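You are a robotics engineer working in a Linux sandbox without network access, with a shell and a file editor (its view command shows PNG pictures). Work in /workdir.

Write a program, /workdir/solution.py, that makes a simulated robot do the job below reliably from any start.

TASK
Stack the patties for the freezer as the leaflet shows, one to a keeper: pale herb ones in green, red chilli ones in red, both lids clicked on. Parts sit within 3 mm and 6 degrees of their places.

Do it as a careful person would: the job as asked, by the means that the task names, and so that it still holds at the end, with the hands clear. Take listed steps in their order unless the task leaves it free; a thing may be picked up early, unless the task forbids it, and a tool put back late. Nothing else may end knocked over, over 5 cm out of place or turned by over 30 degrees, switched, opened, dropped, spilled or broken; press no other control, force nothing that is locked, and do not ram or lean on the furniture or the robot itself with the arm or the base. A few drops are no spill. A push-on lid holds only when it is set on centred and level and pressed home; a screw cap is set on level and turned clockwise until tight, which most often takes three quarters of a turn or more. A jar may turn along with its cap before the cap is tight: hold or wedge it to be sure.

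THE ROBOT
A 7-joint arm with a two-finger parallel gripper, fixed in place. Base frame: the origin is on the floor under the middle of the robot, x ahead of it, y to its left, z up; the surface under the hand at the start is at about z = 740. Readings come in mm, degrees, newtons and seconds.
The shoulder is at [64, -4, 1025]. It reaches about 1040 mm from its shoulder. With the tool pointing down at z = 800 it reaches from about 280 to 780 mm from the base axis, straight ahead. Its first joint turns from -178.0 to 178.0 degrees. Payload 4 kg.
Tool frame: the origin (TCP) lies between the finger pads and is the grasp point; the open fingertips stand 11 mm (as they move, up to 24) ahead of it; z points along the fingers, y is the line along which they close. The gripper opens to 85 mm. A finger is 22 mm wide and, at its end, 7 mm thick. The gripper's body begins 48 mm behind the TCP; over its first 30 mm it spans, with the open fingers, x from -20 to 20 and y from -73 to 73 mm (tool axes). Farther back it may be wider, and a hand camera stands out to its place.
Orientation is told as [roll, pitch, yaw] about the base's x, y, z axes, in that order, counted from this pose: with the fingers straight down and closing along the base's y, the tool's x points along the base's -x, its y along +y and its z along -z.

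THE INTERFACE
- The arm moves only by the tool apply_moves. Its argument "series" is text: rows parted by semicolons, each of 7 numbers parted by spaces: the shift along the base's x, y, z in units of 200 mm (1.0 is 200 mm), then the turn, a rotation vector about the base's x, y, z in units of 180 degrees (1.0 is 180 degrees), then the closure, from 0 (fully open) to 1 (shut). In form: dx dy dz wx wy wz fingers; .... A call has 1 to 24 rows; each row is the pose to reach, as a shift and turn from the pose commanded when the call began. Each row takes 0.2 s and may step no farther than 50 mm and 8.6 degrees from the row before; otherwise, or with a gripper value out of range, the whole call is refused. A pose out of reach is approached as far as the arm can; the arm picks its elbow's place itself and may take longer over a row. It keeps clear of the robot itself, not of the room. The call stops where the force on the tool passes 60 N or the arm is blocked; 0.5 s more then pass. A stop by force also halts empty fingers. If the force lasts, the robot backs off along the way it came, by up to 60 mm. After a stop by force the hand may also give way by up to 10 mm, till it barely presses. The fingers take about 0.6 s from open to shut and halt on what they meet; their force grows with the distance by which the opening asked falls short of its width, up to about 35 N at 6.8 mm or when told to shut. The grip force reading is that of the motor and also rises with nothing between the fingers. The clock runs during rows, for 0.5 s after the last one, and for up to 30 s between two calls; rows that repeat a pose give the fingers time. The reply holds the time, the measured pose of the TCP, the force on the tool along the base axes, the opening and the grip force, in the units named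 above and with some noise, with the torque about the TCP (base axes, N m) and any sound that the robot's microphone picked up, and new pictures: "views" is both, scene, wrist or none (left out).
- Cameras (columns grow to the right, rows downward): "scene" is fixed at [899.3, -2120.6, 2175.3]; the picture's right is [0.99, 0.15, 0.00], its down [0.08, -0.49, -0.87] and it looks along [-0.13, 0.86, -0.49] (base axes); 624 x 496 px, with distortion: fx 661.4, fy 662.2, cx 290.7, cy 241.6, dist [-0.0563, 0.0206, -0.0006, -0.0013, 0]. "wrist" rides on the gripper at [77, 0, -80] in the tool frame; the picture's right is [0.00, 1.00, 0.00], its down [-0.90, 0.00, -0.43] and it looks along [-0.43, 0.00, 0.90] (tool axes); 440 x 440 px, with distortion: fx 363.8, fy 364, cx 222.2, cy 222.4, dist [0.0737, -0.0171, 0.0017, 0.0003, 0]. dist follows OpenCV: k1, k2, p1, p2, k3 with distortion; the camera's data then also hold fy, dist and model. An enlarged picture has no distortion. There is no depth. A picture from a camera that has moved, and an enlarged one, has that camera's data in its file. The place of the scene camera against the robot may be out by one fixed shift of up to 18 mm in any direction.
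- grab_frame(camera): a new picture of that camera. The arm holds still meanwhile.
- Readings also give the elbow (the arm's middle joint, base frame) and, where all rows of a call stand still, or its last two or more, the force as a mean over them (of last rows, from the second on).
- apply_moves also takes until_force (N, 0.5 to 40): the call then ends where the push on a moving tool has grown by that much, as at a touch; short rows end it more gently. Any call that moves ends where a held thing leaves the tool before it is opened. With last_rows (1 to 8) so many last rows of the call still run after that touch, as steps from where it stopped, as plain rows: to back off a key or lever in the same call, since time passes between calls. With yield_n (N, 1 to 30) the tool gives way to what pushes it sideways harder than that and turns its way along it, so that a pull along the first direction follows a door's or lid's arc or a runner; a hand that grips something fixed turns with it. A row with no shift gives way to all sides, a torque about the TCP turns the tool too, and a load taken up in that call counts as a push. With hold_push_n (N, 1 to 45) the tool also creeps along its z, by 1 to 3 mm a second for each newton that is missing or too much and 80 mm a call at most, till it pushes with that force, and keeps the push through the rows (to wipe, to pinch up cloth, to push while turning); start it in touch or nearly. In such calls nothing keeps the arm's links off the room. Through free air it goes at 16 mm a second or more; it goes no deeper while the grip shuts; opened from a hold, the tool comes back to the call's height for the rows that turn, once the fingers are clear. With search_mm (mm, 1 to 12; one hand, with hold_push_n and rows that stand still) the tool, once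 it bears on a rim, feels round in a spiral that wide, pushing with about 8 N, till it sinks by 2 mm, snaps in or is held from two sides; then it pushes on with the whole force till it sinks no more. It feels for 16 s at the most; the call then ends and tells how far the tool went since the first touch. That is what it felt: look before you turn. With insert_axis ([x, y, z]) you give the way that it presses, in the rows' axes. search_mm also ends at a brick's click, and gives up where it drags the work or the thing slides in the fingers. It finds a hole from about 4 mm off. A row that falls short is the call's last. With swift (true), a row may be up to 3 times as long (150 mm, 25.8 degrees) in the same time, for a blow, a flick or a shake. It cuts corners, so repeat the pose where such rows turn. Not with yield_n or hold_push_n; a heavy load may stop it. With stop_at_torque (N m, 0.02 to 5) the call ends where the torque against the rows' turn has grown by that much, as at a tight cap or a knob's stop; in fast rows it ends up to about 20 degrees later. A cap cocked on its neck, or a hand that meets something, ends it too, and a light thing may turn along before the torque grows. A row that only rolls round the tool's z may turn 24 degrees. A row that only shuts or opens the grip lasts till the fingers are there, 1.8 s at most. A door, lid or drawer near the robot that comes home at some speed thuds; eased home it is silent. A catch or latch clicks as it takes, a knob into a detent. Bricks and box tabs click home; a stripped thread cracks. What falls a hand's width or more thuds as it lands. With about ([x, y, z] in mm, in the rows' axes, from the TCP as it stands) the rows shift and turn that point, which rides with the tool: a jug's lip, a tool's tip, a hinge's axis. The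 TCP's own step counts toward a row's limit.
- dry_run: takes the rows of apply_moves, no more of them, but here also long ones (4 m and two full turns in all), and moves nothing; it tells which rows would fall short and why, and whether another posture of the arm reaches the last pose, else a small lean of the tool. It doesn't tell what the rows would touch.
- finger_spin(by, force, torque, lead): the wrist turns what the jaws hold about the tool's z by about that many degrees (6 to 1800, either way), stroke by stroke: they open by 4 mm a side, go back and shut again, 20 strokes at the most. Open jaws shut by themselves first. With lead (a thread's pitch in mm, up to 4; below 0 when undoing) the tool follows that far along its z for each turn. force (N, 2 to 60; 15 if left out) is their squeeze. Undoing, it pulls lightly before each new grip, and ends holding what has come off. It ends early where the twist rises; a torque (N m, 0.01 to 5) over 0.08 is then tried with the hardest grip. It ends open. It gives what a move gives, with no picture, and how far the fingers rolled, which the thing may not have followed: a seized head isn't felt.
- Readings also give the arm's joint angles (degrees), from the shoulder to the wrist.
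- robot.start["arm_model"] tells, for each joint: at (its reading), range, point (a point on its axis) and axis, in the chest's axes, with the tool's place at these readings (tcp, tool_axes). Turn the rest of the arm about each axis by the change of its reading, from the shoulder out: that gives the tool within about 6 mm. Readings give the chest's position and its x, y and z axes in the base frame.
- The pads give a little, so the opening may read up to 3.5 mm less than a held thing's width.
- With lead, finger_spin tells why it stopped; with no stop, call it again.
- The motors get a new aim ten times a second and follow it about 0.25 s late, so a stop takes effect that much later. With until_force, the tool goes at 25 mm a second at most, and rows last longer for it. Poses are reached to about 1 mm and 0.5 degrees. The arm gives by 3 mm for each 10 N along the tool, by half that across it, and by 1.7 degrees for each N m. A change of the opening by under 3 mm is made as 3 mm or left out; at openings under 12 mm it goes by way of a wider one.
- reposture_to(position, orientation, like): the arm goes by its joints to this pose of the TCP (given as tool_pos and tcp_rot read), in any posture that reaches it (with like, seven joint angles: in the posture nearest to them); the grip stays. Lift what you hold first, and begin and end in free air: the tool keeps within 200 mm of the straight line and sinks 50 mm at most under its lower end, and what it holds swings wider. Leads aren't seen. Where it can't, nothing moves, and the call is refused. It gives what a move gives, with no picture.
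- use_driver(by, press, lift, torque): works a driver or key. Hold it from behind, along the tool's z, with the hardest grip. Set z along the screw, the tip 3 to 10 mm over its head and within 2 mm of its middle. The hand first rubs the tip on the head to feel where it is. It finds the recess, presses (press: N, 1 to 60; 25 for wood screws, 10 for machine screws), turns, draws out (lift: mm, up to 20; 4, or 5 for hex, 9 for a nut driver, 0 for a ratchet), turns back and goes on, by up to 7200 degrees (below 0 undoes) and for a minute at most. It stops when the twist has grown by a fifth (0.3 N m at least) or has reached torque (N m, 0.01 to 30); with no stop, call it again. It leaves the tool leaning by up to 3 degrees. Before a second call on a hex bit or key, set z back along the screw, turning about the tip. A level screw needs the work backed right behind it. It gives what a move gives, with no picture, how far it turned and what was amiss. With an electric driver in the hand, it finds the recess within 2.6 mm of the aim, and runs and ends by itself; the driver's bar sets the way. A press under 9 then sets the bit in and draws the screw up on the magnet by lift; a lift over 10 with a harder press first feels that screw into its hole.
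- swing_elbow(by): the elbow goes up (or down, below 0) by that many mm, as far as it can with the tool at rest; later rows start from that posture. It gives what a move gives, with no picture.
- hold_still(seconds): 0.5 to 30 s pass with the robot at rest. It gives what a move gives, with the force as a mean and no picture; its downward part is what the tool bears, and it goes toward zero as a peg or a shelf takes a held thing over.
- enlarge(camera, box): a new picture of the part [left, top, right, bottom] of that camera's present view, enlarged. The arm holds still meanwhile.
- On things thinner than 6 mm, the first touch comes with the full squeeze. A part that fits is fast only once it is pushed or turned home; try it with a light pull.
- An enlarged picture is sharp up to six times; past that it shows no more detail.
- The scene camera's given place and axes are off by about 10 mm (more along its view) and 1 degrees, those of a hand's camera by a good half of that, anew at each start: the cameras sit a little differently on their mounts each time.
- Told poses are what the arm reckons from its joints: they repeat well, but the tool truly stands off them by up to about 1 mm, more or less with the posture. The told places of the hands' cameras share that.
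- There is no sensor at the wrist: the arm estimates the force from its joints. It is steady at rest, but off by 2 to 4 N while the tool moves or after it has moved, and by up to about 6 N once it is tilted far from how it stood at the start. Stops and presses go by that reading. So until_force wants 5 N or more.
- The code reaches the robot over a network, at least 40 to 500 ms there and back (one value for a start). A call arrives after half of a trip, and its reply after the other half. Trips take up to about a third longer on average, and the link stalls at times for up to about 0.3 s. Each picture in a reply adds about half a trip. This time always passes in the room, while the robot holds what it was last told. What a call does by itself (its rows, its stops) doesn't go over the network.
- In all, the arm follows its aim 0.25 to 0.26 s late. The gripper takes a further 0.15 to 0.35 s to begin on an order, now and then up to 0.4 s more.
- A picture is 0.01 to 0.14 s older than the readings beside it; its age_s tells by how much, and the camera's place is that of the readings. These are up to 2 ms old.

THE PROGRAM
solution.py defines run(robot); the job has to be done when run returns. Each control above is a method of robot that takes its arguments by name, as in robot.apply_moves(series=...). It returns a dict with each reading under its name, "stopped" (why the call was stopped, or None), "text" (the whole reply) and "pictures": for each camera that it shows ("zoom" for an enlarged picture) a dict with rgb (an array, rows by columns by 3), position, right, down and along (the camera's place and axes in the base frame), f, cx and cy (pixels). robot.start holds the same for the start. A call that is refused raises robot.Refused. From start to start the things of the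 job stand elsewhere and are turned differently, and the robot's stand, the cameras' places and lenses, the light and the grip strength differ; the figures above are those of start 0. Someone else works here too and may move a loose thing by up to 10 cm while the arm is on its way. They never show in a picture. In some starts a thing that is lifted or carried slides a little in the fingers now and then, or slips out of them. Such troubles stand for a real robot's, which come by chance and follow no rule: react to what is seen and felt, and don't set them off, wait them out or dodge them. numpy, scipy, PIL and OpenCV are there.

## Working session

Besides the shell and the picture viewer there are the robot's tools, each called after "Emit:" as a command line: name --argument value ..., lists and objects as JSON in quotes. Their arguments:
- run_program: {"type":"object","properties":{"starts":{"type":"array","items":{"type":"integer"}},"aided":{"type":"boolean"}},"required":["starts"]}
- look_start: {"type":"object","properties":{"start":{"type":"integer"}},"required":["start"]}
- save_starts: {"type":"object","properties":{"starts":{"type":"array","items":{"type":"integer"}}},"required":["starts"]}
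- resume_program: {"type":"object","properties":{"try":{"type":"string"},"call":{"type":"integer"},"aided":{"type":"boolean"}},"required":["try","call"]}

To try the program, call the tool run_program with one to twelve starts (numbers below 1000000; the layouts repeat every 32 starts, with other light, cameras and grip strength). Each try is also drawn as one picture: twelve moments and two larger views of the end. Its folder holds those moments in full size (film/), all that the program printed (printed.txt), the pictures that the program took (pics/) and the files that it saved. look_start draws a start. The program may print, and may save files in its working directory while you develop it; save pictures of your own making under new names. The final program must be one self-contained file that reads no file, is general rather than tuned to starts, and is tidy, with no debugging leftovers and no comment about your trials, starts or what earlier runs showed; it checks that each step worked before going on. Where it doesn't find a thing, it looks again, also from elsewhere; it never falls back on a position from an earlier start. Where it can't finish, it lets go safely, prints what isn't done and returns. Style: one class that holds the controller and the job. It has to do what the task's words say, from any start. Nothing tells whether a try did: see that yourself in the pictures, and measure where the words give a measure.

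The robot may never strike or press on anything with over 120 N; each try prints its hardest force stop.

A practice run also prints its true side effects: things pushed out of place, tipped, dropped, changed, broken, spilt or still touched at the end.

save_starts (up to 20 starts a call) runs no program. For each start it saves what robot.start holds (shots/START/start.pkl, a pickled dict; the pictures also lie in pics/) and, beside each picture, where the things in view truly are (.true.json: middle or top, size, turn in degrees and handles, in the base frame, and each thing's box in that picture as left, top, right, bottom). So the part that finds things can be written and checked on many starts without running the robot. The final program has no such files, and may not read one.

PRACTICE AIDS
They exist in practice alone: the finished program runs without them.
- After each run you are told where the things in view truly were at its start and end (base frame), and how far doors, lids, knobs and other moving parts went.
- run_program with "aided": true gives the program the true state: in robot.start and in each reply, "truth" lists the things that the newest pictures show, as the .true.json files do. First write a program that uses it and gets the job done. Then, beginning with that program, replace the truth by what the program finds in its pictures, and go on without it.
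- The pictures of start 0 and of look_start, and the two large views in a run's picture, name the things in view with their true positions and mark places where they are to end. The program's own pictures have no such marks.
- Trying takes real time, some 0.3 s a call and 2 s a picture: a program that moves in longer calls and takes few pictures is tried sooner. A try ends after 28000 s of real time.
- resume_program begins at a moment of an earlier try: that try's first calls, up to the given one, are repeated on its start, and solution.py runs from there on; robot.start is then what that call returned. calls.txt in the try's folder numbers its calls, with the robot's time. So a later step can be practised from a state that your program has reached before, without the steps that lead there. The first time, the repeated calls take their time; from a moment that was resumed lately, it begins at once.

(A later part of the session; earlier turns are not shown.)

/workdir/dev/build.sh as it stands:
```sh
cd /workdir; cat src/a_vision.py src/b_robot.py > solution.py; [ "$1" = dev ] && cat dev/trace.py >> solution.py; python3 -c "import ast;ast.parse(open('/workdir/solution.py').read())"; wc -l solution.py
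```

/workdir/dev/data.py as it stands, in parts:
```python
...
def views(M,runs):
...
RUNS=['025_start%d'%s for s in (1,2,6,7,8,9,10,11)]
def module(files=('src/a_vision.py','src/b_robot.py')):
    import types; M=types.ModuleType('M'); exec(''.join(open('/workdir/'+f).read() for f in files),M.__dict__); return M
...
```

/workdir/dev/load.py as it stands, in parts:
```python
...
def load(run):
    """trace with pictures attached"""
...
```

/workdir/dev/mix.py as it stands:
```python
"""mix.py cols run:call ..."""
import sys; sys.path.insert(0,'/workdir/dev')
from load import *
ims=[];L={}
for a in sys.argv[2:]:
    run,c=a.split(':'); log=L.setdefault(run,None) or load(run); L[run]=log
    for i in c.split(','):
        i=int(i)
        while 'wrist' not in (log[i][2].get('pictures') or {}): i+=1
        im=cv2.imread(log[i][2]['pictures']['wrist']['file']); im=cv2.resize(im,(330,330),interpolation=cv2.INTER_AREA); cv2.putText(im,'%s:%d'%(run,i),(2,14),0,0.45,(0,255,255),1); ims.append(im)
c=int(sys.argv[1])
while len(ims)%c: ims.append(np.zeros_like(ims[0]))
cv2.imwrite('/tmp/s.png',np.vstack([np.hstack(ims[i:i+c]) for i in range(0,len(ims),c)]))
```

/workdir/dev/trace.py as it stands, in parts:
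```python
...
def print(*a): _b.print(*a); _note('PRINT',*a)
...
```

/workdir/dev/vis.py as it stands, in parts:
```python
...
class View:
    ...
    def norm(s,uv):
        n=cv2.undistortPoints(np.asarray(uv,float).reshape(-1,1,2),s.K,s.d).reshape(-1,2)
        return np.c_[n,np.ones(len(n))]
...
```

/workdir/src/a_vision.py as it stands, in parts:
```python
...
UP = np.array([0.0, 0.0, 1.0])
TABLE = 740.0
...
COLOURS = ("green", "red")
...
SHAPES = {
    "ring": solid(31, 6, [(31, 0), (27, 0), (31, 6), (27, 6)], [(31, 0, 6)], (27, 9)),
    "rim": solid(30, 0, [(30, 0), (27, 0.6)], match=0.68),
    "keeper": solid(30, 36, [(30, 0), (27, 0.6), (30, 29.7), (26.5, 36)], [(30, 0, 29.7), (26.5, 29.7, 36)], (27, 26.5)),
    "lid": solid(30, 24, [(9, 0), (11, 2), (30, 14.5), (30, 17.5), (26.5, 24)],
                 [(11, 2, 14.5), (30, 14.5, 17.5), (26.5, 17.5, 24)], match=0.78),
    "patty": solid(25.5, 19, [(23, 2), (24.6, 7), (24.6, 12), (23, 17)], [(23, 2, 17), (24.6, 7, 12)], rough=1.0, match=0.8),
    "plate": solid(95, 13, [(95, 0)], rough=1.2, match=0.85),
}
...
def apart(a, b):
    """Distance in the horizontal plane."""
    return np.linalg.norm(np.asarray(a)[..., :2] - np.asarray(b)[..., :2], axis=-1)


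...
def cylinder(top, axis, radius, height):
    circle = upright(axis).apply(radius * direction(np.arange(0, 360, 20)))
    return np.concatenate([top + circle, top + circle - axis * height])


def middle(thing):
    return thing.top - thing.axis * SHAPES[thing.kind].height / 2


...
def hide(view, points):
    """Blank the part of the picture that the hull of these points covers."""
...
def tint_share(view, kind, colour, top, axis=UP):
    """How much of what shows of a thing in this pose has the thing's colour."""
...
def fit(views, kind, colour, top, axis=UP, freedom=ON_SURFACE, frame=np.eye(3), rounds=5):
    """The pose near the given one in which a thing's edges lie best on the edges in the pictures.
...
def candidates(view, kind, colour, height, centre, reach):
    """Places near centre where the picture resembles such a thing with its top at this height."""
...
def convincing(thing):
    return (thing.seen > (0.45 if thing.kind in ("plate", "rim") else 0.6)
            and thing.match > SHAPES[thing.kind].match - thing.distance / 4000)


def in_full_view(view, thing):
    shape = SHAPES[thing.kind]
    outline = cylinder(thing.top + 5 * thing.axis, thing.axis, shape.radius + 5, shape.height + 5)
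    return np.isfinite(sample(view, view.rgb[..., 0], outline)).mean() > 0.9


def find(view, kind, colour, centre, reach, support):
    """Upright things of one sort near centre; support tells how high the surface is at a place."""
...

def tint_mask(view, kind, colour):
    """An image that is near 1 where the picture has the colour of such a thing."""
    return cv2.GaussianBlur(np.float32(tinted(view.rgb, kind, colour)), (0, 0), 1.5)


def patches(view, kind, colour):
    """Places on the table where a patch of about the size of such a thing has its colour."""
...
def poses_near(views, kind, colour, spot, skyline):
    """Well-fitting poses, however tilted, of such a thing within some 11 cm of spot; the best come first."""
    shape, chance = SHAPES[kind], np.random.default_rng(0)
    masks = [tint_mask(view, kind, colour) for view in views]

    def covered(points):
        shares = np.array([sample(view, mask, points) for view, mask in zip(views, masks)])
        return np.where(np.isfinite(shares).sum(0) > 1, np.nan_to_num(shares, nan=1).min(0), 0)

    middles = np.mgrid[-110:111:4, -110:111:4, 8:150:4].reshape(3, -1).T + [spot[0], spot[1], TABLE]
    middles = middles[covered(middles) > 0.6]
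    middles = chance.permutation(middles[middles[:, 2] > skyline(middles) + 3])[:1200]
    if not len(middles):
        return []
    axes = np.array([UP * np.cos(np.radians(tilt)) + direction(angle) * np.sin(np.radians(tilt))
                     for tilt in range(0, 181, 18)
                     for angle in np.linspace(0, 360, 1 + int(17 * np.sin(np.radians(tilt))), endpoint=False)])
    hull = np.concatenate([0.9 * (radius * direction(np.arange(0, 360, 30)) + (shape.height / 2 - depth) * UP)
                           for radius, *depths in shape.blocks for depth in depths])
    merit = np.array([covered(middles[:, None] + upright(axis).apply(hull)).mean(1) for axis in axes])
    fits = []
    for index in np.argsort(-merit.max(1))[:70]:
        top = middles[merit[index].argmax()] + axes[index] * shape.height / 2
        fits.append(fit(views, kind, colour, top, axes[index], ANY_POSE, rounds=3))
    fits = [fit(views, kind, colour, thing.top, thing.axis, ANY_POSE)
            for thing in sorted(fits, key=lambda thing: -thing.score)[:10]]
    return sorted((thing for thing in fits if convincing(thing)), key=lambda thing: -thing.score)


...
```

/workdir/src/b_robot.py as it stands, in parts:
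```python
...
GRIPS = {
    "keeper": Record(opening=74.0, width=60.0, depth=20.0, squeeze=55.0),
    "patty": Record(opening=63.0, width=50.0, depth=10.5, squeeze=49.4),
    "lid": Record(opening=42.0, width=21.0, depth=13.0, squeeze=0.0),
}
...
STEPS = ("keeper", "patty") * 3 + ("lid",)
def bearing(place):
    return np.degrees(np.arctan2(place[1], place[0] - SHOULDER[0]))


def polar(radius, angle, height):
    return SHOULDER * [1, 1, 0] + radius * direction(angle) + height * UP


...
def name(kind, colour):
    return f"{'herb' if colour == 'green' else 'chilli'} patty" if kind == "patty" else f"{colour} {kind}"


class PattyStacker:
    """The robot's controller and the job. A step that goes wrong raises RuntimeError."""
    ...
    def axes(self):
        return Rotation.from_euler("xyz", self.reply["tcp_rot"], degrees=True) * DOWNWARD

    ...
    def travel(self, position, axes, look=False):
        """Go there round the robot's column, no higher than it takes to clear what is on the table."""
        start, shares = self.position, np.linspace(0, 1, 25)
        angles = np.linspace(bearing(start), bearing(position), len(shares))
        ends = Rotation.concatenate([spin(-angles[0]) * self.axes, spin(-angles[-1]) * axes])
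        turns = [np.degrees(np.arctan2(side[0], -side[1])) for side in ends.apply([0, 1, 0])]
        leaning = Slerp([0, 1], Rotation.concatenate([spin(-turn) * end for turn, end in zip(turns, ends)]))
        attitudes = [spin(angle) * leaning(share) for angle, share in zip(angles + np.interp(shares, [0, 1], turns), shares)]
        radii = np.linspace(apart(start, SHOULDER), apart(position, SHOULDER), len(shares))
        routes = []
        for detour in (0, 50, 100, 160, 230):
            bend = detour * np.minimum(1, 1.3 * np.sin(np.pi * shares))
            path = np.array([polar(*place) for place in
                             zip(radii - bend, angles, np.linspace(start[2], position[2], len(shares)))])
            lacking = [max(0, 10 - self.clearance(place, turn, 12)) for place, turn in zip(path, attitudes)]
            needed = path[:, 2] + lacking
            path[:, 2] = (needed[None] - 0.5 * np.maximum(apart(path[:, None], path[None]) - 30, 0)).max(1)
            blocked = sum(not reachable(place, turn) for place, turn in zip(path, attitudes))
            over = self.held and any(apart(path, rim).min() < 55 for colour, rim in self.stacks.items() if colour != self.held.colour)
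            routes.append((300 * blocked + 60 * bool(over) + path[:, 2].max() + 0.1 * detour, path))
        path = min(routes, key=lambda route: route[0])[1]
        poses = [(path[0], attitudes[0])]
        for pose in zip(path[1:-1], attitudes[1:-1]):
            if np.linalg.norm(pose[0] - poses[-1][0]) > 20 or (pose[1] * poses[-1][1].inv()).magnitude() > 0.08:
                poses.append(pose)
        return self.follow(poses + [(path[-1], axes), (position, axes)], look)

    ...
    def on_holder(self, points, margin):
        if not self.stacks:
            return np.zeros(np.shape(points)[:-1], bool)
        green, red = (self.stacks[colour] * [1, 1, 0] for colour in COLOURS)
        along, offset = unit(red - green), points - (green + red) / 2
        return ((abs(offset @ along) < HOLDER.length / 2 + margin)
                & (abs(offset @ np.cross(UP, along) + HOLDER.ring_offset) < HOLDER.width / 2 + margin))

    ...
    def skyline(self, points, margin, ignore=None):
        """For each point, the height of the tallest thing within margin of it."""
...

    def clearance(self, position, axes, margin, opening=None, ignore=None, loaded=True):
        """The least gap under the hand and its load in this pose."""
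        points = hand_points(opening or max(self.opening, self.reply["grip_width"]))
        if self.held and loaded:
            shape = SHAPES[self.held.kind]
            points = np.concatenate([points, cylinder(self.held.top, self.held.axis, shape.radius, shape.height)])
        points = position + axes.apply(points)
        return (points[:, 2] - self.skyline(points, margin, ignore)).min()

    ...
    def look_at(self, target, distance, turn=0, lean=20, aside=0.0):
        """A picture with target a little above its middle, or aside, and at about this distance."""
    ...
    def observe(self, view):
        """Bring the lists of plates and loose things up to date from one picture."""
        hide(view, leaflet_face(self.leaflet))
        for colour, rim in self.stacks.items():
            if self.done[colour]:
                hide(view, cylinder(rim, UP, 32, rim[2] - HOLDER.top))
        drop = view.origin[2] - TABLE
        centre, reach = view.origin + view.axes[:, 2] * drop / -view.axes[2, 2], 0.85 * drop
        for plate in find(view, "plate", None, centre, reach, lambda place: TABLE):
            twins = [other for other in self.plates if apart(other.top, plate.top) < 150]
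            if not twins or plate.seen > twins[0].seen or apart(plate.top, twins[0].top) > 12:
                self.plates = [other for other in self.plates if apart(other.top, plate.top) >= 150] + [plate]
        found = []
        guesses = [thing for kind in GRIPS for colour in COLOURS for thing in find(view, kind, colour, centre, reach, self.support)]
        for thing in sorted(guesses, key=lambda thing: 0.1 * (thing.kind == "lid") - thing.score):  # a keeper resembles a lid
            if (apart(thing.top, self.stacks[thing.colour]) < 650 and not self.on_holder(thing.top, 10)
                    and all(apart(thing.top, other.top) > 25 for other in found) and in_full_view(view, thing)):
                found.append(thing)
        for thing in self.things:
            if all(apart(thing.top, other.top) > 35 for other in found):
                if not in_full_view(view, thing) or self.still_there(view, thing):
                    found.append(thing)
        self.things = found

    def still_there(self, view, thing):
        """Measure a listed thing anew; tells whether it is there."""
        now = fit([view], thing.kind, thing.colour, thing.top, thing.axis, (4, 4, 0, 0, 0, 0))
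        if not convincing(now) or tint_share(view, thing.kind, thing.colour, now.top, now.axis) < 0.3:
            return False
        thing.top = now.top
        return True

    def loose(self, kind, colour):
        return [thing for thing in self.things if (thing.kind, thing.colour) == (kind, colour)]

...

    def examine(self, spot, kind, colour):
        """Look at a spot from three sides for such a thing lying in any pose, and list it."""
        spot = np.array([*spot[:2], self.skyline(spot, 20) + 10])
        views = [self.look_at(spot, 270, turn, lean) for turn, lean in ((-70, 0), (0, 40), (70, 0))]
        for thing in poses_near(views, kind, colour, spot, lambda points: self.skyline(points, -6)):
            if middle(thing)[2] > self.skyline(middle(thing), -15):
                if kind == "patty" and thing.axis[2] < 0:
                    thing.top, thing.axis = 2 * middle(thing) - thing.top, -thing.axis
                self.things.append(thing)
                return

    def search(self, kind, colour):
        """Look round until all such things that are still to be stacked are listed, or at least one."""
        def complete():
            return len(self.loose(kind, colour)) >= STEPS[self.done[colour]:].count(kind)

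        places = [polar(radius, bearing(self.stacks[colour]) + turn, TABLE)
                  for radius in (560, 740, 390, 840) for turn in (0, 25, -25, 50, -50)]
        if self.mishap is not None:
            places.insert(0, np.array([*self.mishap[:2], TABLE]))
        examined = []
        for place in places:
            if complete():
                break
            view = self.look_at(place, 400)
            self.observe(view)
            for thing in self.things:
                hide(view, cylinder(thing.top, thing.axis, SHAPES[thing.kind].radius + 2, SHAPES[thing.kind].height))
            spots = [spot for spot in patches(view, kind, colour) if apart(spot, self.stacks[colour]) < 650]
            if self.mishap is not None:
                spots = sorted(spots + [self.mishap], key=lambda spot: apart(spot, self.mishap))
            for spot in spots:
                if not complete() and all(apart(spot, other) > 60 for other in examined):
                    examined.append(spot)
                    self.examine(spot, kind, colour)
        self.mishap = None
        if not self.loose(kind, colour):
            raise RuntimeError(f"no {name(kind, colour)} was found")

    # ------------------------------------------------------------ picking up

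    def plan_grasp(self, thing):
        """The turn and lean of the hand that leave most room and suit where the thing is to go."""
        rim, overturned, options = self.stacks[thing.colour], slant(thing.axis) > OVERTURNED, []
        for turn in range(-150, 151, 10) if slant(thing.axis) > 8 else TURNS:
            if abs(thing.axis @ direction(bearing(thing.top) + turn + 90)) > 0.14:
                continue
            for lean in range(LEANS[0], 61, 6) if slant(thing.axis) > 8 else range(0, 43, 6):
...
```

View /workdir/runs/027_start10/film.png

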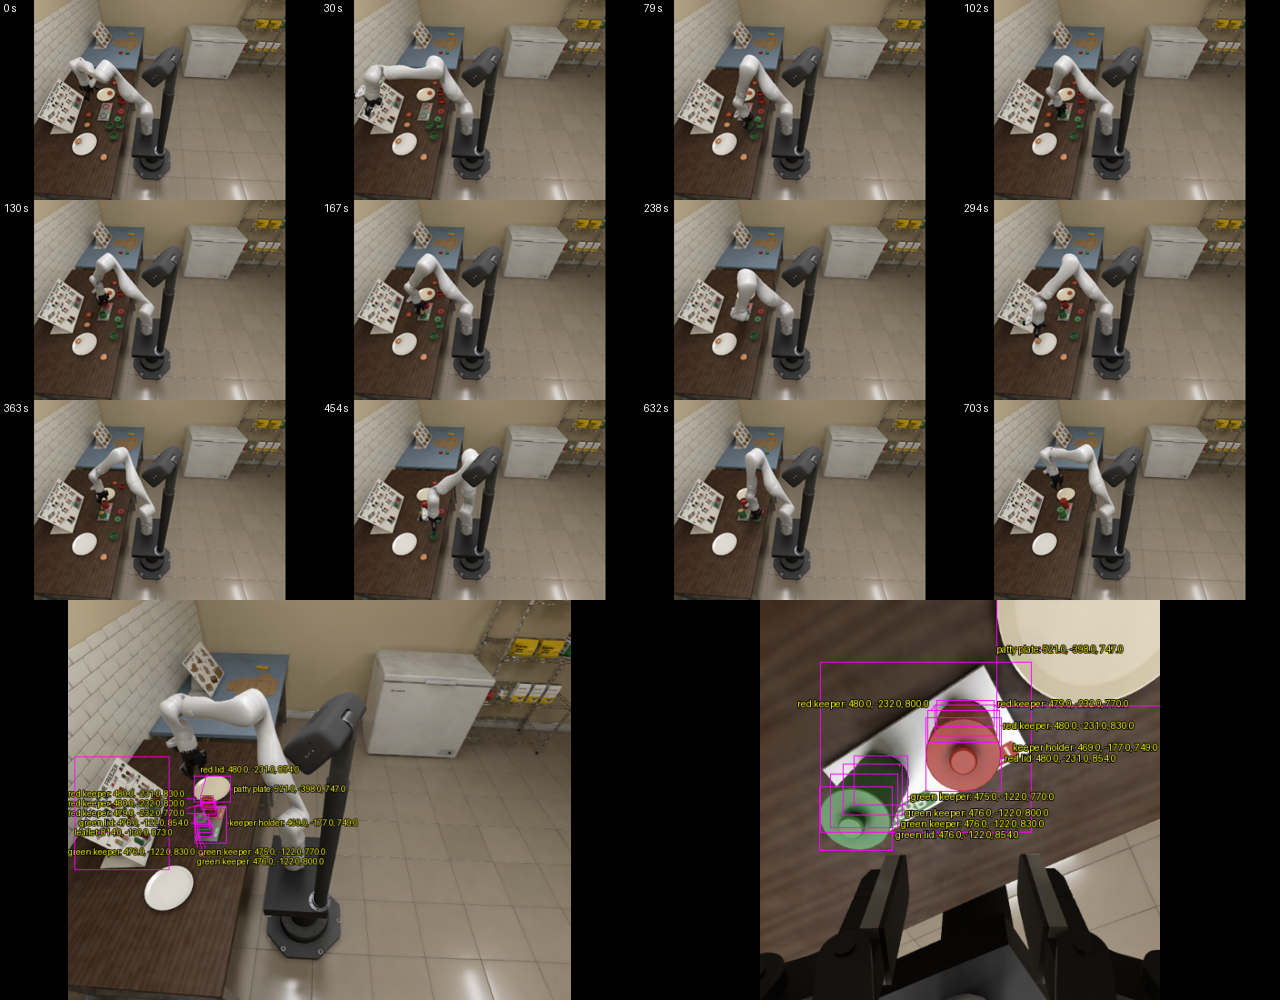

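```bash
cd /workdir/dev && cat > t18.py <<'EOF'
# why is a true thing not detected in these views?
from data import *
import warnings; warnings.simplefilter('ignore')
M=module(); globals().update({k:v for k,v in M.__dict__.items() if not k.startswith('__')})
run,lo,hi,kind,col=sys.argv[1],int(sys.argv[2]),int(sys.argv[3]),sys.argv[4],sys.argv[5]
for _,i,r,notes,mk in views(M,[run]):
    if lo<=i<=hi:
        v=mk(); drop=v.origin[2]-TABLE; centre,reach=v.origin+v.axes[:,2]*drop/-v.axes[2,2],0.85*drop
        for t in r['truth']:
            if t['name']==name(kind,col) and t['centre'][2]<765:
                top=np.array(t['centre'])+UP*t['size'][2]/2
                C=candidates(v,kind,col,top[2],centre,reach); d=[apart(c,top) for c in C]
                f=fit([v],kind,col,top)
                o='lid' if kind=='keeper' else 'keeper'; C2=[c for c in candidates(v,o,col,TABLE+SHAPES[o].height,centre,reach) if apart(c,top)<30]
                G=[fit([v],o,col,c) for c in C2]
                print(i,t['centre'],'off centre %.0f/%.0f'%(apart(top,centre),reach),'cand',(int(np.argmin(d)),round(min(d),1),len(d)) if d else None,'dist %.0f m%.2f s%.2f sc%.2f'%(f.distance,f.match,f.seen,f.score),'tint %.2f'%tint_share(v,kind,col,top),'full',in_full_view(v,f),'rival',[(round(g.match,2),round(float(g.score),2)) for g in G])
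EOF
export OMP_NUM_THREADS=1; echo s4; python3 t18.py 027_start4 3 18 keeper green; python3 t18.py 027_start4 100 113 keeper green; echo s10;  python3 t18.py 027_start10 146 167 keeper green; echo s9; python3 t18.py 027_start9 236 257 lid red
```

```text
s4
4 [395.0, 257.0, 758.0] off centre 573/426 cand None dist 730 m0.00 s0.00 sc0.15 tint 0.00 full False rival []
4 [316.0, 320.0, 758.0] off centre 639/426 cand None dist 779 m0.00 s0.00 sc0.15 tint 0.00 full False rival []
4 [216.0, 484.0, 758.0] off centre 816/426 cand None dist 926 m0.00 s0.00 sc0.15 tint 0.00 full False rival []
5 [395.0, 257.0, 758.0] off centre 280/426 cand (2, np.float64(1.3), 8) dist 540 m0.96 s0.26 sc0.31 tint 1.00 full False rival [(np.float64(0.88), 0.31)]
5 [316.0, 320.0, 758.0] off centre 373/426 cand (2, np.float64(100.3), 8) dist 591 m0.00 s0.00 sc0.15 tint 0.00 full False rival []
5 [216.0, 484.0, 758.0] off centre 565/426 cand (2, np.float64(288.6), 8) dist 725 m0.00 s0.00 sc0.15 tint 0.00 full False rival []
6 [395.0, 257.0, 758.0] off centre 68/426 cand (2, np.float64(0.3), 8) dist 468 m0.98 s1.00 sc0.73 tint 1.00 full True rival [(np.float64(0.85), 0.53)]
6 [316.0, 320.0, 758.0] off centre 60/426 cand (3, np.float64(0.7), 8) dist 468 m0.97 s1.00 sc0.75 tint 1.00 full True rival [(np.float64(0.85), 0.54)]
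6 [216.0, 484.0, 758.0] off centre 228/426 cand (1, np.float64(0.7), 8) dist 521 m0.98 s1.00 sc0.73 tint 1.00 full True rival [(np.float64(0.81), 0.46)]
7 [395.0, 257.0, 758.0] off centre 389/427 cand (5, np.float64(143.5), 8) dist 598 m0.00 s0.00 sc0.15 tint 0.00 full False rival []
7 [316.0, 320.0, 758.0] off centre 290/427 cand (5, np.float64(54.2), 8) dist 542 m0.83 s0.15 sc0.22 tint 1.00 full False rival []
7 [216.0, 484.0, 758.0] off centre 162/427 cand (0, np.float64(0.5), 8) dist 495 m0.97 s1.00 sc0.75 tint 1.00 full True rival [(np.float64(0.85), 0.54)]
8 [395.0, 257.0, 758.0] off centre 302/426 cand (2, np.float64(1.5), 8) dist 544 m0.79 s0.53 sc0.38 tint 1.00 full False rival [(np.float64(0.84), 0.38)]
8 [316.0, 320.0, 758.0] off centre 264/426 cand (1, np.float64(1.0), 8) dist 524 m0.80 s0.65 sc0.45 tint 1.00 full False rival [(np.float64(0.79), 0.41)]
8 [216.0, 484.0, 758.0] off centre 228/426 cand (0, np.float64(0.9), 8) dist 512 m0.82 s0.77 sc0.50 tint 1.00 full False rival [(np.float64(0.84), 0.5)]
9 [395.0, 257.0, 758.0] off centre 277/427 cand (1, np.float64(1.3), 8) dist 532 m0.82 s0.66 sc0.47 tint 1.00 full False rival [(np.float64(0.79), 0.43)]
9 [316.0, 320.0, 758.0] off centre 357/427 cand (1, np.float64(101.4), 8) dist 572 m1.00 s0.15 sc0.23 tint 0.00 full False rival []
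9 [216.0, 484.0, 758.0] off centre 500/427 cand (1, np.float64(289.7), 8) dist 675 m0.00 s0.00 sc0.15 tint 0.00 full False rival []
10 [395.0, 257.0, 758.0] off centre 479/427 cand (7, np.float64(242.1), 8) dist 656 m0.00 s0.00 sc0.15 tint 0.00 full False rival []
10 [316.0, 320.0, 758.0] off centre 580/427 cand (7, np.float64(337.1), 8) dist 730 m0.00 s0.00 sc0.15 tint 0.00 full False rival []
10 [216.0, 484.0, 758.0] off centre 768/427 cand (7, np.float64(528.9), 8) dist 883 m0.00 s0.00 sc0.15 tint 0.00 full False rival []
11 [395.0, 257.0, 758.0] off centre 208/276 cand (4, np.float64(113.9), 8) dist 393 m1.00 s0.05 sc0.18 tint 0.00 full False rival []
11 [316.0, 320.0, 758.0] off centre 283/276 cand (4, np.float64(214.8), 8) dist 458 m0.00 s0.00 sc0.15 tint 0.00 full False rival []
11 [216.0, 484.0, 758.0] off centre 423/276 cand (3, np.float64(316.6), 8) dist 587 m0.00 s0.00 sc0.15 tint 0.00 full False rival []
12 [395.0, 257.0, 758.0] off centre 168/217 cand (0, np.float64(1.0), 8) dist 337 m0.92 s0.69 sc0.46 tint 1.00 full False rival [(np.float64(0.72), 0.35)]
12 [316.0, 320.0, 758.0] off centre 262/217 cand (0, np.float64(100.2), 8) dist 404 m0.00 s0.00 sc0.15 tint 0.00 full False rival []
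12 [216.0, 484.0, 758.0] off centre 430/217 cand (0, np.float64(288.4), 8) dist 534 m0.00 s0.00 sc0.15 tint 0.00 full False rival []
13 [395.0, 257.0, 758.0] off centre 254/276 cand (0, np.float64(162.6), 8) dist 378 m0.00 s0.00 sc0.15 tint 0.00 full False rival []
13 [316.0, 320.0, 758.0] off centre 348/276 cand (0, np.float64(244.6), 8) dist 432 m0.00 s0.00 sc0.15 tint 0.00 full False rival []
13 [216.0, 484.0, 758.0] off centre 513/276 cand (0, np.float64(399.1), 8) dist 545 m0.00 s0.00 sc0.15 tint 0.00 full False rival []
14 [395.0, 257.0, 758.0] off centre 181/230 cand (7, np.float64(157.8), 8) dist 299 m1.00 s0.01 sc0.15 tint 0.00 full False rival []
14 [316.0, 320.0, 758.0] off centre 275/230 cand (0, np.float64(242.7), 8) dist 365 m0.00 s0.00 sc0.15 tint 0.00 full False rival []
14 [216.0, 484.0, 758.0] off centre 444/230 cand (0, np.float64(399.1), 8) dist 505 m0.00 s0.00 sc0.15 tint 0.00 full False rival []
15 [395.0, 257.0, 758.0] off centre 110/353 cand (0, np.float64(0.7), 8) dist 408 m0.87 s1.00 sc0.62 tint 1.00 full True rival [(np.float64(0.88), 0.52)]
15 [316.0, 320.0, 758.0] off centre 201/353 cand (2, np.float64(0.4), 8) dist 446 m0.87 s0.33 sc0.31 tint 1.00 full False rival [(np.float64(1.0), 0.29)]
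15 [216.0, 484.0, 758.0] off centre 372/353 cand (2, np.float64(192.4), 8) dist 546 m0.00 s0.00 sc0.15 tint 0.00 full False rival []
16 [395.0, 257.0, 758.0] off centre 96/252 cand (1, np.float64(0.3), 8) dist 338 m0.89 s0.85 sc0.60 tint 1.00 full False rival [(np.float64(0.8), 0.39)]
16 [316.0, 320.0, 758.0] off centre 178/252 cand (0, np.float64(0.5), 8) dist 408 m0.87 s1.00 sc0.60 tint 1.00 full True rival [(np.float64(0.83), 0.43)]
16 [216.0, 484.0, 758.0] off centre 341/252 cand (0, np.float64(192.1), 8) dist 553 m0.00 s0.00 sc0.15 tint 0.00 full False rival []
17 [395.0, 257.0, 758.0] off centre 102/266 cand (1, np.float64(0.8), 8) dist 306 m0.86 s0.82 sc0.54 tint 1.00 full False rival [(np.float64(0.7), 0.37)]
17 [316.0, 320.0, 758.0] off centre 200/266 cand (1, np.float64(101.7), 8) dist 355 m0.00 s0.00 sc0.15 tint 0.00 full False rival []
17 [216.0, 484.0, 758.0] off centre 378/266 cand (1, np.float64(289.8), 8) dist 481 m0.00 s0.00 sc0.15 tint 0.00 full False rival []
18 [395.0, 257.0, 758.0] off centre 149/252 cand (0, np.float64(0.8), 8) dist 297 m0.89 s0.96 sc0.68 tint 1.00 full False rival [(np.float64(0.76), 0.39)]
18 [316.0, 320.0, 758.0] off centre 249/252 cand (0, np.float64(101.2), 8) dist 327 m0.00 s0.00 sc0.15 tint 0.00 full False rival []
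18 [216.0, 484.0, 758.0] off centre 429/252 cand (0, np.float64(289.4), 8) dist 422 m0.00 s0.00 sc0.15 tint 0.00 full False rival []
103 [316.0, 320.0, 758.0] off centre 352/154 cand (0, np.float64(338.4), 1) dist 417 m0.00 s0.00 sc0.15 tint 0.00 full False rival []
103 [216.0, 484.0, 758.0] off centre 513/154 cand (0, np.float64(502.3), 1) dist 563 m0.00 s0.00 sc0.15 tint 0.00 full False rival []
105 [316.0, 320.0, 758.0] off centre 338/209 cand (3, np.float64(217.3), 8) dist 443 m0.00 s0.00 sc0.15 tint 0.00 full False rival []
105 [216.0, 484.0, 758.0] off centre 502/209 cand (0, np.float64(386.2), 8) dist 583 m0.00 s0.00 sc0.15 tint 0.00 full False rival []
106 [316.0, 320.0, 758.0] off centre 201/352 cand (0, np.float64(240.9), 8) dist 445 m0.00 s0.00 sc0.15 tint 0.00 full False rival []
106 [216.0, 484.0, 758.0] off centre 371/352 cand (7, np.float64(323.0), 8) dist 546 m0.00 s0.00 sc0.15 tint 0.00 full False rival []
107 [316.0, 320.0, 758.0] off centre 164/278 cand (1, np.float64(1.1), 8) dist 428 m0.83 s0.69 sc0.45 tint 1.00 full False rival [(np.float64(0.82), 0.39)]
107 [216.0, 484.0, 758.0] off centre 328/278 cand (1, np.float64(192.2), 8) dist 570 m0.98 s0.29 sc0.28 tint 0.00 full False rival []
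108 [316.0, 320.0, 758.0] off centre 195/291 cand (2, np.float64(1.1), 8) dist 378 m0.88 s0.21 sc0.26 tint 1.00 full False rival [(np.float64(1.0), 0.24)]
108 [216.0, 484.0, 758.0] off centre 375/291 cand (2, np.float64(193.2), 8) dist 498 m0.00 s0.00 sc0.15 tint 0.00 full False rival []
109 [316.0, 320.0, 758.0] off centre 259/278 cand (5, np.float64(218.2), 8) dist 351 m1.00 s0.10 sc0.22 tint 0.00 full False rival []
109 [216.0, 484.0, 758.0] off centre 442/278 cand (5, np.float64(379.6), 8) dist 442 m0.00 s0.00 sc0.15 tint 0.00 full False rival []
110 [316.0, 320.0, 758.0] off centre 103/352 cand (0, np.float64(0.4), 8) dist 407 m0.83 s1.00 sc0.60 tint 1.00 full True rival [(np.float64(0.91), 0.53)]
110 [216.0, 484.0, 758.0] off centre 158/352 cand (1, np.float64(0.4), 8) dist 416 m0.86 s0.93 sc0.64 tint 1.00 full False rival [(np.float64(0.74), 0.46)]
111 [316.0, 320.0, 758.0] off centre 247/257 cand (1, np.float64(137.1), 7) dist 320 m0.00 s0.00 sc0.15 tint 0.00 full False rival []
111 [216.0, 484.0, 758.0] off centre 84/257 cand (0, np.float64(1.1), 7) dist 274 m0.91 s1.00 sc0.67 tint 1.00 full True rival [(np.float64(0.85), 0.59)]
112 [316.0, 320.0, 758.0] off centre 192/271 cand (4, np.float64(2.1), 8) dist 352 m0.79 s0.22 sc0.25 tint 1.00 full False rival [(np.float64(0.89), 0.25)]
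112 [216.0, 484.0, 758.0] off centre 52/271 cand (0, np.float64(0.5), 8) dist 284 m1.00 s1.00 sc0.82 tint 1.00 full True rival [(np.float64(0.81), 0.61)]
113 [316.0, 320.0, 758.0] off centre 160/257 cand (1, np.float64(1.3), 8) dist 404 m0.90 s1.00 sc0.60 tint 1.00 full False rival [(np.float64(0.79), 0.44)]
113 [216.0, 484.0, 758.0] off centre 32/257 cand (0, np.float64(0.4), 8) dist 294 m0.98 s1.00 sc0.69 tint 1.00 full True rival [(np.float64(0.66), 0.35)]
s10
146 [328.0, 78.0, 758.0] off centre 314/212 cand (2, np.float64(213.9), 8) dist 465 m0.00 s0.00 sc0.15 tint 0.00 full False rival []
147 [328.0, 78.0, 758.0] off centre 320/344 cand (4, np.float64(180.0), 8) dist 511 m0.00 s0.00 sc0.15 tint 0.00 full False rival []
148 [328.0, 78.0, 758.0] off centre 243/343 cand (0, np.float64(3.3), 7) dist 466 m0.86 s0.42 sc0.34 tint 1.00 full False rival [(np.float64(0.88), 0.43)]
149 [328.0, 78.0, 758.0] off centre 437/344 cand (4, np.float64(190.8), 8) dist 597 m0.00 s0.00 sc0.15 tint 0.00 full False rival []
151 [328.0, 78.0, 758.0] off centre 265/344 cand (1, np.float64(16.1), 2) dist 475 m0.80 s0.32 sc0.27 tint 1.00 full False rival [(np.float64(0.93), 0.35)]
153 [328.0, 78.0, 758.0] off centre 556/344 cand (1, np.float64(589.8), 4) dist 695 m0.00 s0.00 sc0.15 tint 0.00 full False rival []
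155 [328.0, 78.0, 758.0] off centre 488/344 cand (2, np.float64(391.8), 8) dist 641 m0.00 s0.00 sc0.15 tint 0.00 full False rival []
156 [328.0, 78.0, 758.0] off centre 423/344 cand (6, np.float64(401.0), 8) dist 590 m0.00 s0.00 sc0.15 tint 0.00 full False rival []
158 [328.0, 78.0, 758.0] off centre 598/343 cand (1, np.float64(363.8), 2) dist 731 m0.00 s0.00 sc0.15 tint 0.00 full False rival []
160 [328.0, 78.0, 758.0] off centre 441/343 cand None dist 603 m0.00 s0.00 sc0.15 tint 0.00 full False rival []
163 [328.0, 78.0, 758.0] off centre 718/344 cand (2, np.float64(582.4), 3) dist 838 m0.00 s0.00 sc0.15 tint 0.00 full False rival []
165 [328.0, 78.0, 758.0] off centre 188/343 cand (2, np.float64(224.5), 8) dist 425 m0.50 s0.08 sc0.17 tint 0.00 full False rival []
166 [328.0, 78.0, 758.0] off centre 79/343 cand (0, np.float64(1.2), 8) dist 386 m0.85 s1.00 sc0.58 tint 1.00 full True rival [(np.float64(0.85), 0.52), (np.float64(0.69), 0.39)]
167 [328.0, 78.0, 758.0] off centre 38/236 cand (0, np.float64(1.3), 2) dist 244 m1.00 s1.00 sc0.77 tint 1.00 full True rival [(np.float64(0.77), 0.58)]
s9
236 [233.0, 403.0, 752.0] off centre 154/245 cand (0, np.float64(2.8), 8) dist 361 m0.91 s1.00 sc0.59 tint 0.99 full True rival []
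237 [233.0, 403.0, 752.0] off centre 261/345 cand (1, np.float64(2.5), 8) dist 476 m0.92 s0.79 sc0.51 tint 0.96 full False rival [(np.float64(0.67), 0.32)]
238 [233.0, 403.0, 752.0] off centre 88/344 cand (0, np.float64(1.5), 8) dist 401 m0.97 s0.50 sc0.45 tint 1.00 full False rival [(np.float64(0.68), 0.31)]
239 [233.0, 403.0, 752.0] off centre 448/345 cand (3, np.float64(200.9), 8) dist 609 m0.00 s0.00 sc0.15 tint 0.00 full False rival []
241 [233.0, 403.0, 752.0] off centre 180/346 cand (7, np.float64(87.2), 8) dist 430 m1.00 s0.03 sc0.18 tint 0.00 full False rival []
243 [233.0, 403.0, 752.0] off centre 619/345 cand (6, np.float64(345.1), 8) dist 751 m0.00 s0.00 sc0.15 tint 0.00 full False rival []
245 [233.0, 403.0, 752.0] off centre 388/345 cand (1, np.float64(256.6), 8) dist 568 m0.00 s0.00 sc0.15 tint 0.00 full False rival []
246 [233.0, 403.0, 752.0] off centre 261/345 cand (2, np.float64(3.7), 8) dist 487 m1.00 s0.28 sc0.33 tint 1.00 full False rival [(np.float64(0.97), 0.27)]
248 [233.0, 403.0, 752.0] off centre 576/346 cand (2, np.float64(366.4), 8) dist 717 m0.00 s0.00 sc0.15 tint 0.00 full False rival []
250 [233.0, 403.0, 752.0] off centre 317/346 cand (3, np.float64(184.6), 8) dist 518 m0.00 s0.00 sc0.15 tint 0.00 full False rival []
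253 [233.0, 403.0, 752.0] off centre 760/345 cand (2, np.float64(801.9), 8) dist 879 m0.00 s0.00 sc0.15 tint 0.00 full False rival []
255 [233.0, 403.0, 752.0] off centre 222/344 cand (0, np.float64(1.0), 8) dist 441 m0.92 s0.76 sc0.59 tint 0.94 full False rival [(np.float64(0.66), 0.33)]
256 [233.0, 403.0, 752.0] off centre 100/344 cand (0, np.float64(0.8), 8) dist 387 m0.89 s1.00 sc0.70 tint 1.00 full True rival []
257 [233.0, 403.0, 752.0] off centre 32/229 cand (0, np.float64(1.6), 8) dist 246 m0.86 s1.00 sc0.69 tint 1.00 full True rival [(np.float64(0.47), 0.42)]
```

```bash
cd /workdir/dev && cat > surv.py <<'EOF'
import sys,glob,re,pickle,numpy as np
for d in sorted(sum([glob.glob('/workdir/runs/%s_start*'%a) for a in sys.argv[1:]],[])):
    log=pickle.load(open(d+'/trace.pkl','rb')); L=[l for l in open(d+'/notes.txt') if ' survey ' in l]
    if not L: print(d,'none'); continue
    n=int(L[0].split()[0]); T={}
    for _,_,r in log[:n+1]:
        for t in r.get('truth') or []:
            if t['name'].split()[-1] in('keeper','patty','lid'): T[(t['name'],tuple(np.round(np.array(t['centre'][:2])/20)))]=t
    F=[(m[0],m[1],np.array(eval(m[2]))) for m in re.findall(r'<(green|red) (\w+) (\[.*?\])',L[0])]
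    nm=lambda c,k:('herb' if c=='green' else 'chilli')+' patty' if k=='patty' else c+' '+k
    miss=[(t['name'],t['centre'][:2],round(np.hypot(*t['centre'][:2]))) for t in T.values() if not any(nm(c,k)==t['name'] and np.linalg.norm(p[:2]-t['centre'][:2])<8 for c,k,p in F)]
    fp=[(c,k,p.tolist()) for c,k,p in F if not any(nm(c,k)==t['name'] and np.linalg.norm(p[:2]-t['centre'][:2])<8 for t in T.values())]
    print(d[14:],len(F),'miss',miss,'fp',fp)
EOF
python3 surv.py 026 027
```

```text
026_start0 14 miss [] fp []
026_start1 14 miss [] fp []
026_start2 14 miss [] fp []
026_start3 15 miss [] fp [('green', 'lid', [439.1, 0.9, 776.0])]
027_start10 14 miss [] fp []
027_start3 14 miss [] fp []
027_start4 14 miss [('green keeper', [216.0, 484.0], 530)] fp [('green', 'lid', [228.1, 485.2, 764.0])]
027_start5 14 miss [('green keeper', [344.0, 374.0], 508)] fp [('green', 'lid', [347.0, 378.0, 764.0])]
027_start6 14 miss [] fp []
027_start7 14 miss [] fp []
027_start8 14 miss [] fp []
027_start9 14 miss [('red lid', [233.0, 403.0], 466)] fp [('red', 'keeper', [224.5, 401.3, 776.0])]
```

```bash
cd /workdir && python3 - <<'EOF'
a=open('src/a_vision.py').read(); b=open('src/b_robot.py').read()
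def sub(s,x,y):
    assert s.count(x)==1,(s.count(x),x); return s.replace(x,y)
old=b[b.index('        found = []\n        guesses'):b.index('    def still_there')]
new='''        known = [thing for thing in self.things if not in_full_view(view, thing) or self.still_there(view, thing)]
        seen = [thing for kind in GRIPS for colour in COLOURS for thing in find(view, kind, colour, centre, reach, self.support)
                if apart(thing.top, self.stacks[colour]) < 650 and not self.on_holder(thing.top, 10)]
        self.things = likeliest(known + [thing for thing in likeliest(seen) if in_full_view(view, thing)])

'''
b=sub(b,old,new)
a=sub(a,'''def tint_mask(''','''def likeliest(things):
    """Of things that claim the same place, the one that fits best; a keeper fits a lid's shape fairly well too."""
    kept = []
    for thing in sorted(things, key=lambda thing: 0.08 * (thing.kind == "lid") - thing.score):
        if all(np.linalg.norm(middle(thing) - middle(other)) > 35 for other in kept):
            kept.append(thing)
    return kept


def tint_mask(''')
old=b[b.index('    def examine(self'):b.index('    # ------------------------------------------------------------ picking up')]
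new='''    def examine(self, spot, kind, colour):
        """Look at a spot from three sides for such a thing lying in any pose, and list it."""
        spot = np.array([*spot[:2], self.skyline(spot, 20) + 10])
        views = [self.look_at(spot, 270, turn, lean) for turn, lean in ((-70, 0), (0, 40), (70, 0))]
        found = poses_near(views, kind, colour, spot, lambda points: self.skyline(points, 0))
        self.things = likeliest(self.things + found[:1])

    def search(self, kind, colour):
        """Look round until such a thing is listed; after a mishap, until all that are still to be stacked are."""
        wanted = 1 if self.mishap is None else STEPS[self.done[colour]:].count(kind)
        places = [polar(radius, bearing(self.stacks[colour]) + turn, TABLE)
                  for radius in (400, 720, 560, 840) for turn in (0, 25, -25, 50, -50)]
        examined = []
        if self.mishap is not None:
            places = sorted(places + [self.mishap * [1, 1, 0] + TABLE * UP], key=lambda place: apart(place, self.mishap))
        for place in places:
            if len(self.loose(kind, colour)) >= wanted:
                break
            view = self.look_at(place, 400)
            self.observe(view)
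            for thing in self.things:
                hide(view, cylinder(thing.top, thing.axis, SHAPES[thing.kind].radius + 2, SHAPES[thing.kind].height))
            spots = [spot for spot in patches(view, kind, colour)
                     if apart(spot, self.stacks[colour]) < 650 and not self.on_holder(spot, 0)]
            if self.mishap is not None:
                spots = sorted(spots + [self.mishap], key=lambda spot: apart(spot, self.mishap))
            for spot in spots:
                if len(self.loose(kind, colour)) < wanted and all(apart(spot, other) > 60 for other in examined):
                    examined.append(spot)
                    self.examine(spot, kind, colour)
        self.mishap = None
        if not self.loose(kind, colour):
            raise RuntimeError(f"no {name(kind, colour)} was found")

'''
b=sub(b,old,new)
a=sub(a,'''    return sorted((thing for thing in fits if convincing(thing)), key=lambda thing: -thing.score)
''','''    for thing in fits:
        if kind == "patty" and thing.axis[2] < 0:
            thing.top, thing.axis = 2 * middle(thing) - thing.top, -thing.axis
    return sorted((thing for thing in fits if convincing(thing) and middle(thing)[2] > skyline(middle(thing))),
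                  key=lambda thing: -thing.score)
''')
b=sub(b,'lambda points: self.skyline(points, 0))','lambda points: self.skyline(points, -8))')
b=sub(b,'''            lacking = [max(0, 10 - self.clearance(place, turn, 12)) for place, turn in zip(path, attitudes)]
''','''            lacking = [max(0, 10 - self.clearance(place, turn, 12, floor=TABLE + 36)) for place, turn in zip(path, attitudes)]
''')
b=sub(b,'''    def clearance(self, position, axes, margin, opening=None, ignore=None, loaded=True):
        """The least gap under the hand and its load in this pose."""''','''    def clearance(self, position, axes, margin, opening=None, ignore=None, loaded=True, floor=TABLE):
        """The least gap under the hand and its load in this pose."""''')
b=sub(b,'''        return (points[:, 2] - self.skyline(points, margin, ignore)).min()''','''        return (points[:, 2] - np.maximum(self.skyline(points, margin, ignore), floor)).min()''')
open('src/a_vision.py','w').write(a); open('src/b_robot.py','w').write(b)
EOF
cd dev; cat > t19.py <<'EOF'
# replay of the survey's listing
from data import *
import warnings; warnings.simplefilter('ignore')
from multiprocessing import Pool
M=module(); globals().update({k:v for k,v in M.__dict__.items() if not k.startswith('__')})
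def job(run):
    log=load(run); h=next(r['held'] for _,_,r in log if 'held' in r)
    P=PattyStacker(Record(start=log[0][2])); P.stacks=h['stacks']
    l=[l for l in open('/workdir/runs/%s/notes.txt'%run) if ' survey ' in l][0]; m=re.search(r'leaflet (\[.*?\]) (\S+)',l); P.leaflet=Record(foot=np.array(eval(m[1])),facing=float(m[2]))
    V=[];T={}
    for _,i,r,notes,mk in views(M,[run]):
        if i<=int(l.split()[0]):
            if abs(r['tool_pos'][2]-1120)<3: V.append(mk())
            for t in r['truth']:
                if t['name'].split()[-1] in('keeper','patty','lid'): T[(t['name'],tuple(t['centre']))]=t
    for v in V+V: P.observe(v)
    miss=[(t['name'],t['centre']) for t in T.values() if not any(name(f.kind,f.colour)==t['name'] and apart(f.top,t['centre'])<6 for f in P.things)]
    fp=[(f.kind,f.colour,f.top.round(),f.score) for f in P.things if not any(name(f.kind,f.colour)==t['name'] and apart(f.top,t['centre'])<6 for t in T.values())]
    print(run,len(V),len(P.things),len(P.plates),miss,fp,flush=True)
Pool(2).map(job,[d[14:] for a in sys.argv[1:] for d in glob.glob('/workdir/runs/%s_start*'%a)])
EOF
OMP_NUM_THREADS=1 python3 t19.py 025 026 027
```

```text
025_start2 7 14 2 [] []
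025_start8 7 14 2 [] []
025_start10 7 13 2 [('green keeper', [294.0, -21.0, 758.0])] []
025_start1 7 14 2 [] []
025_start6 7 14 2 [] []
025_start9 7 13 4 [('red lid', [233.0, 403.0, 752.0])] []
025_start7 7 14 2 [] []
026_start3 7 14 2 [] []
025_start11 7 14 2 [] []
026_start1 7 14 2 [] []
026_start2 7 14 2 [] []
026_start0 7 14 2 [] []
027_start3 7 14 2 [] []
027_start4 7 14 2 [] []
027_start10 7 14 2 [] []
027_start8 7 14 2 [] []
027_start6 7 14 2 [] []
027_start7 7 14 2 [] []
027_start9 7 13 4 [('red lid', [233.0, 403.0, 752.0])] []
027_start5 7 14 2 [] []
```

```bash
cd /workdir/runs && grep -h " survey " 02[67]_start*/notes.txt | grep -o "<None plate[^>]*>" | awk '{print}' | sort -t m -k2 | head -8; grep -h " survey " 027_start9/notes.txt | grep -o "<None plate[^>]*>"; cd ../dev; python3 mix.py 4 027_start9:4,5,6,7,8,9,10
```

```text
<None plate [154.3, -325.0, 753.0] tilt0 m0.78 s0.66>
<None plate [408.9, -253.2, 753.0] tilt0 m0.79 s0.96>
<None plate [664.4, 226.1, 753.0] tilt0 m1.00 s0.83>
<None plate [507.9, 502.1, 753.0] tilt0 m1.00 s0.97>
<None plate [296.7, 522.5, 753.0] tilt0 m1.00 s1.00>
<None plate [304.9, 586.7, 753.0] tilt0 m1.00 s1.00>
<None plate [397.5, 526.3, 753.0] tilt0 m1.00 s1.00>
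<None plate [400.8, 544.6, 753.0] tilt0 m1.00 s1.00>
<None plate [408.9, -253.2, 753.0] tilt0 m0.79 s0.96>
<None plate [154.3, -325.0, 753.0] tilt0 m0.78 s0.66>
<None plate [304.9, 586.7, 753.0] tilt0 m1.00 s1.00>
<None plate [664.4, 226.1, 753.0] tilt0 m1.00 s0.83>
```

View /tmp/s.png

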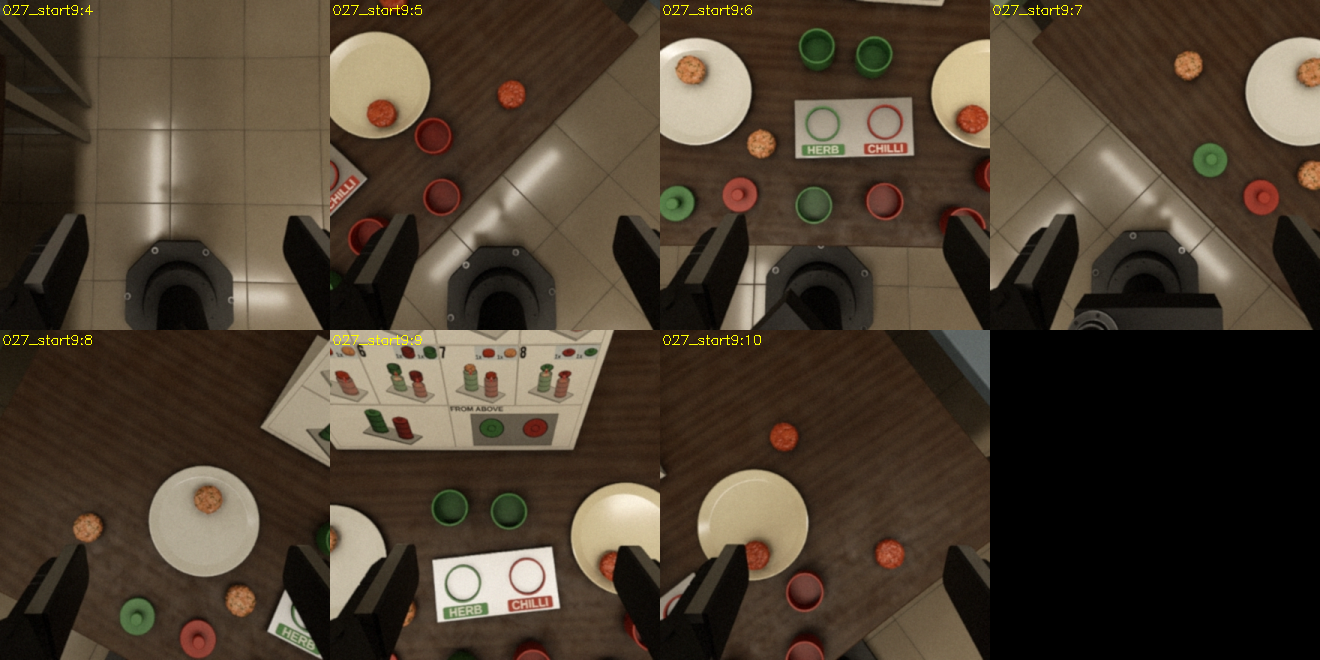

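```bash
cd /workdir/dev; export OMP_NUM_THREADS=1; python3 t18.py 027_start9 6 9 lid red;  python3 t18.py 025_start10 4 10 keeper green | grep "294.0"
```

```text
6 [233.0, 403.0, 752.0] off centre 160/419 cand (0, np.float64(1.2), 8) dist 494 m0.94 s0.83 sc0.59 tint 1.00 full False rival [(np.float64(0.76), 0.39)]
7 [233.0, 403.0, 752.0] off centre 188/418 cand (0, np.float64(1.9), 8) dist 503 m0.95 s0.96 sc0.67 tint 1.00 full False rival [(np.float64(0.83), 0.44)]
8 [233.0, 403.0, 752.0] off centre 244/419 cand (0, np.float64(1.5), 8) dist 516 m0.91 s0.96 sc0.66 tint 0.99 full False rival []
9 [233.0, 403.0, 752.0] off centre 343/419 cand (6, np.float64(247.3), 8) dist 566 m1.00 s0.06 sc0.19 tint 0.00 full False rival []
4 [294.0, -21.0, 758.0] off centre 320/418 cand (0, np.float64(204.7), 8) dist 538 m0.80 s0.32 sc0.26 tint 1.00 full False rival [(np.float64(1.0), 0.35)]
5 [294.0, -21.0, 758.0] off centre 228/419 cand (3, np.float64(1.5), 8) dist 497 m0.84 s0.95 sc0.64 tint 1.00 full True rival [(np.float64(0.77), 0.45)]
6 [294.0, -21.0, 758.0] off centre 359/418 cand (0, np.float64(103.4), 2) dist 564 m0.00 s0.00 sc0.15 tint 0.00 full False rival []
7 [294.0, -21.0, 758.0] off centre 536/418 cand None dist 682 m0.00 s0.00 sc0.15 tint 0.00 full False rival []
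8 [294.0, -21.0, 758.0] off centre 455/418 cand (1, np.float64(209.2), 8) dist 623 m0.00 s0.00 sc0.15 tint 0.00 full False rival []
9 [294.0, -21.0, 758.0] off centre 462/419 cand (0, np.float64(214.6), 8) dist 627 m0.00 s0.00 sc0.15 tint 0.00 full False rival []
10 [294.0, -21.0, 758.0] off centre 561/419 cand (4, np.float64(294.9), 5) dist 698 m0.00 s0.00 sc0.15 tint 0.00 full False rival []
```

```bash
cd /workdir && python3 - <<'EOF'
a=open('src/a_vision.py').read(); b=open('src/b_robot.py').read()
def sub(s,x,y):
    assert s.count(x)==1,(s.count(x),x); return s.replace(x,y)
b=sub(b,'for thing in likeliest(seen) if in_full_view(view, thing)])','for thing in likeliest(seen) if thing.seen > 0.8])')
a=sub(a,'rough=1.2, match=0.85)','rough=1.2, match=0.98)')
open('src/a_vision.py','w').write(a); open('src/b_robot.py','w').write(b)
EOF
cd dev; OMP_NUM_THREADS=1 python3 t19.py 025 026 027
```

```text
025_start2 7 14 2 [] []
025_start8 7 14 2 [] []
025_start10 7 14 2 [] []
025_start1 7 14 2 [] []
025_start6 7 14 2 [] []
025_start9 7 14 2 [] []
025_start7 7 14 2 [] []
026_start3 7 14 2 [] []
026_start1 7 14 2 [] []
025_start11 7 14 2 [] []
026_start2 7 14 2 [] []
026_start0 7 14 2 [] []
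027_start3 7 14 2 [] []
027_start4 7 14 2 [] []
027_start10 7 14 2 [] []
027_start8 7 14 2 [] []
027_start6 7 14 2 [] []
027_start7 7 14 2 [] []
027_start9 7 14 2 [] []
027_start5 7 14 2 [] []
```

```bash
cd /workdir && sh dev/build.sh dev
```

```text
1246 solution.py
```

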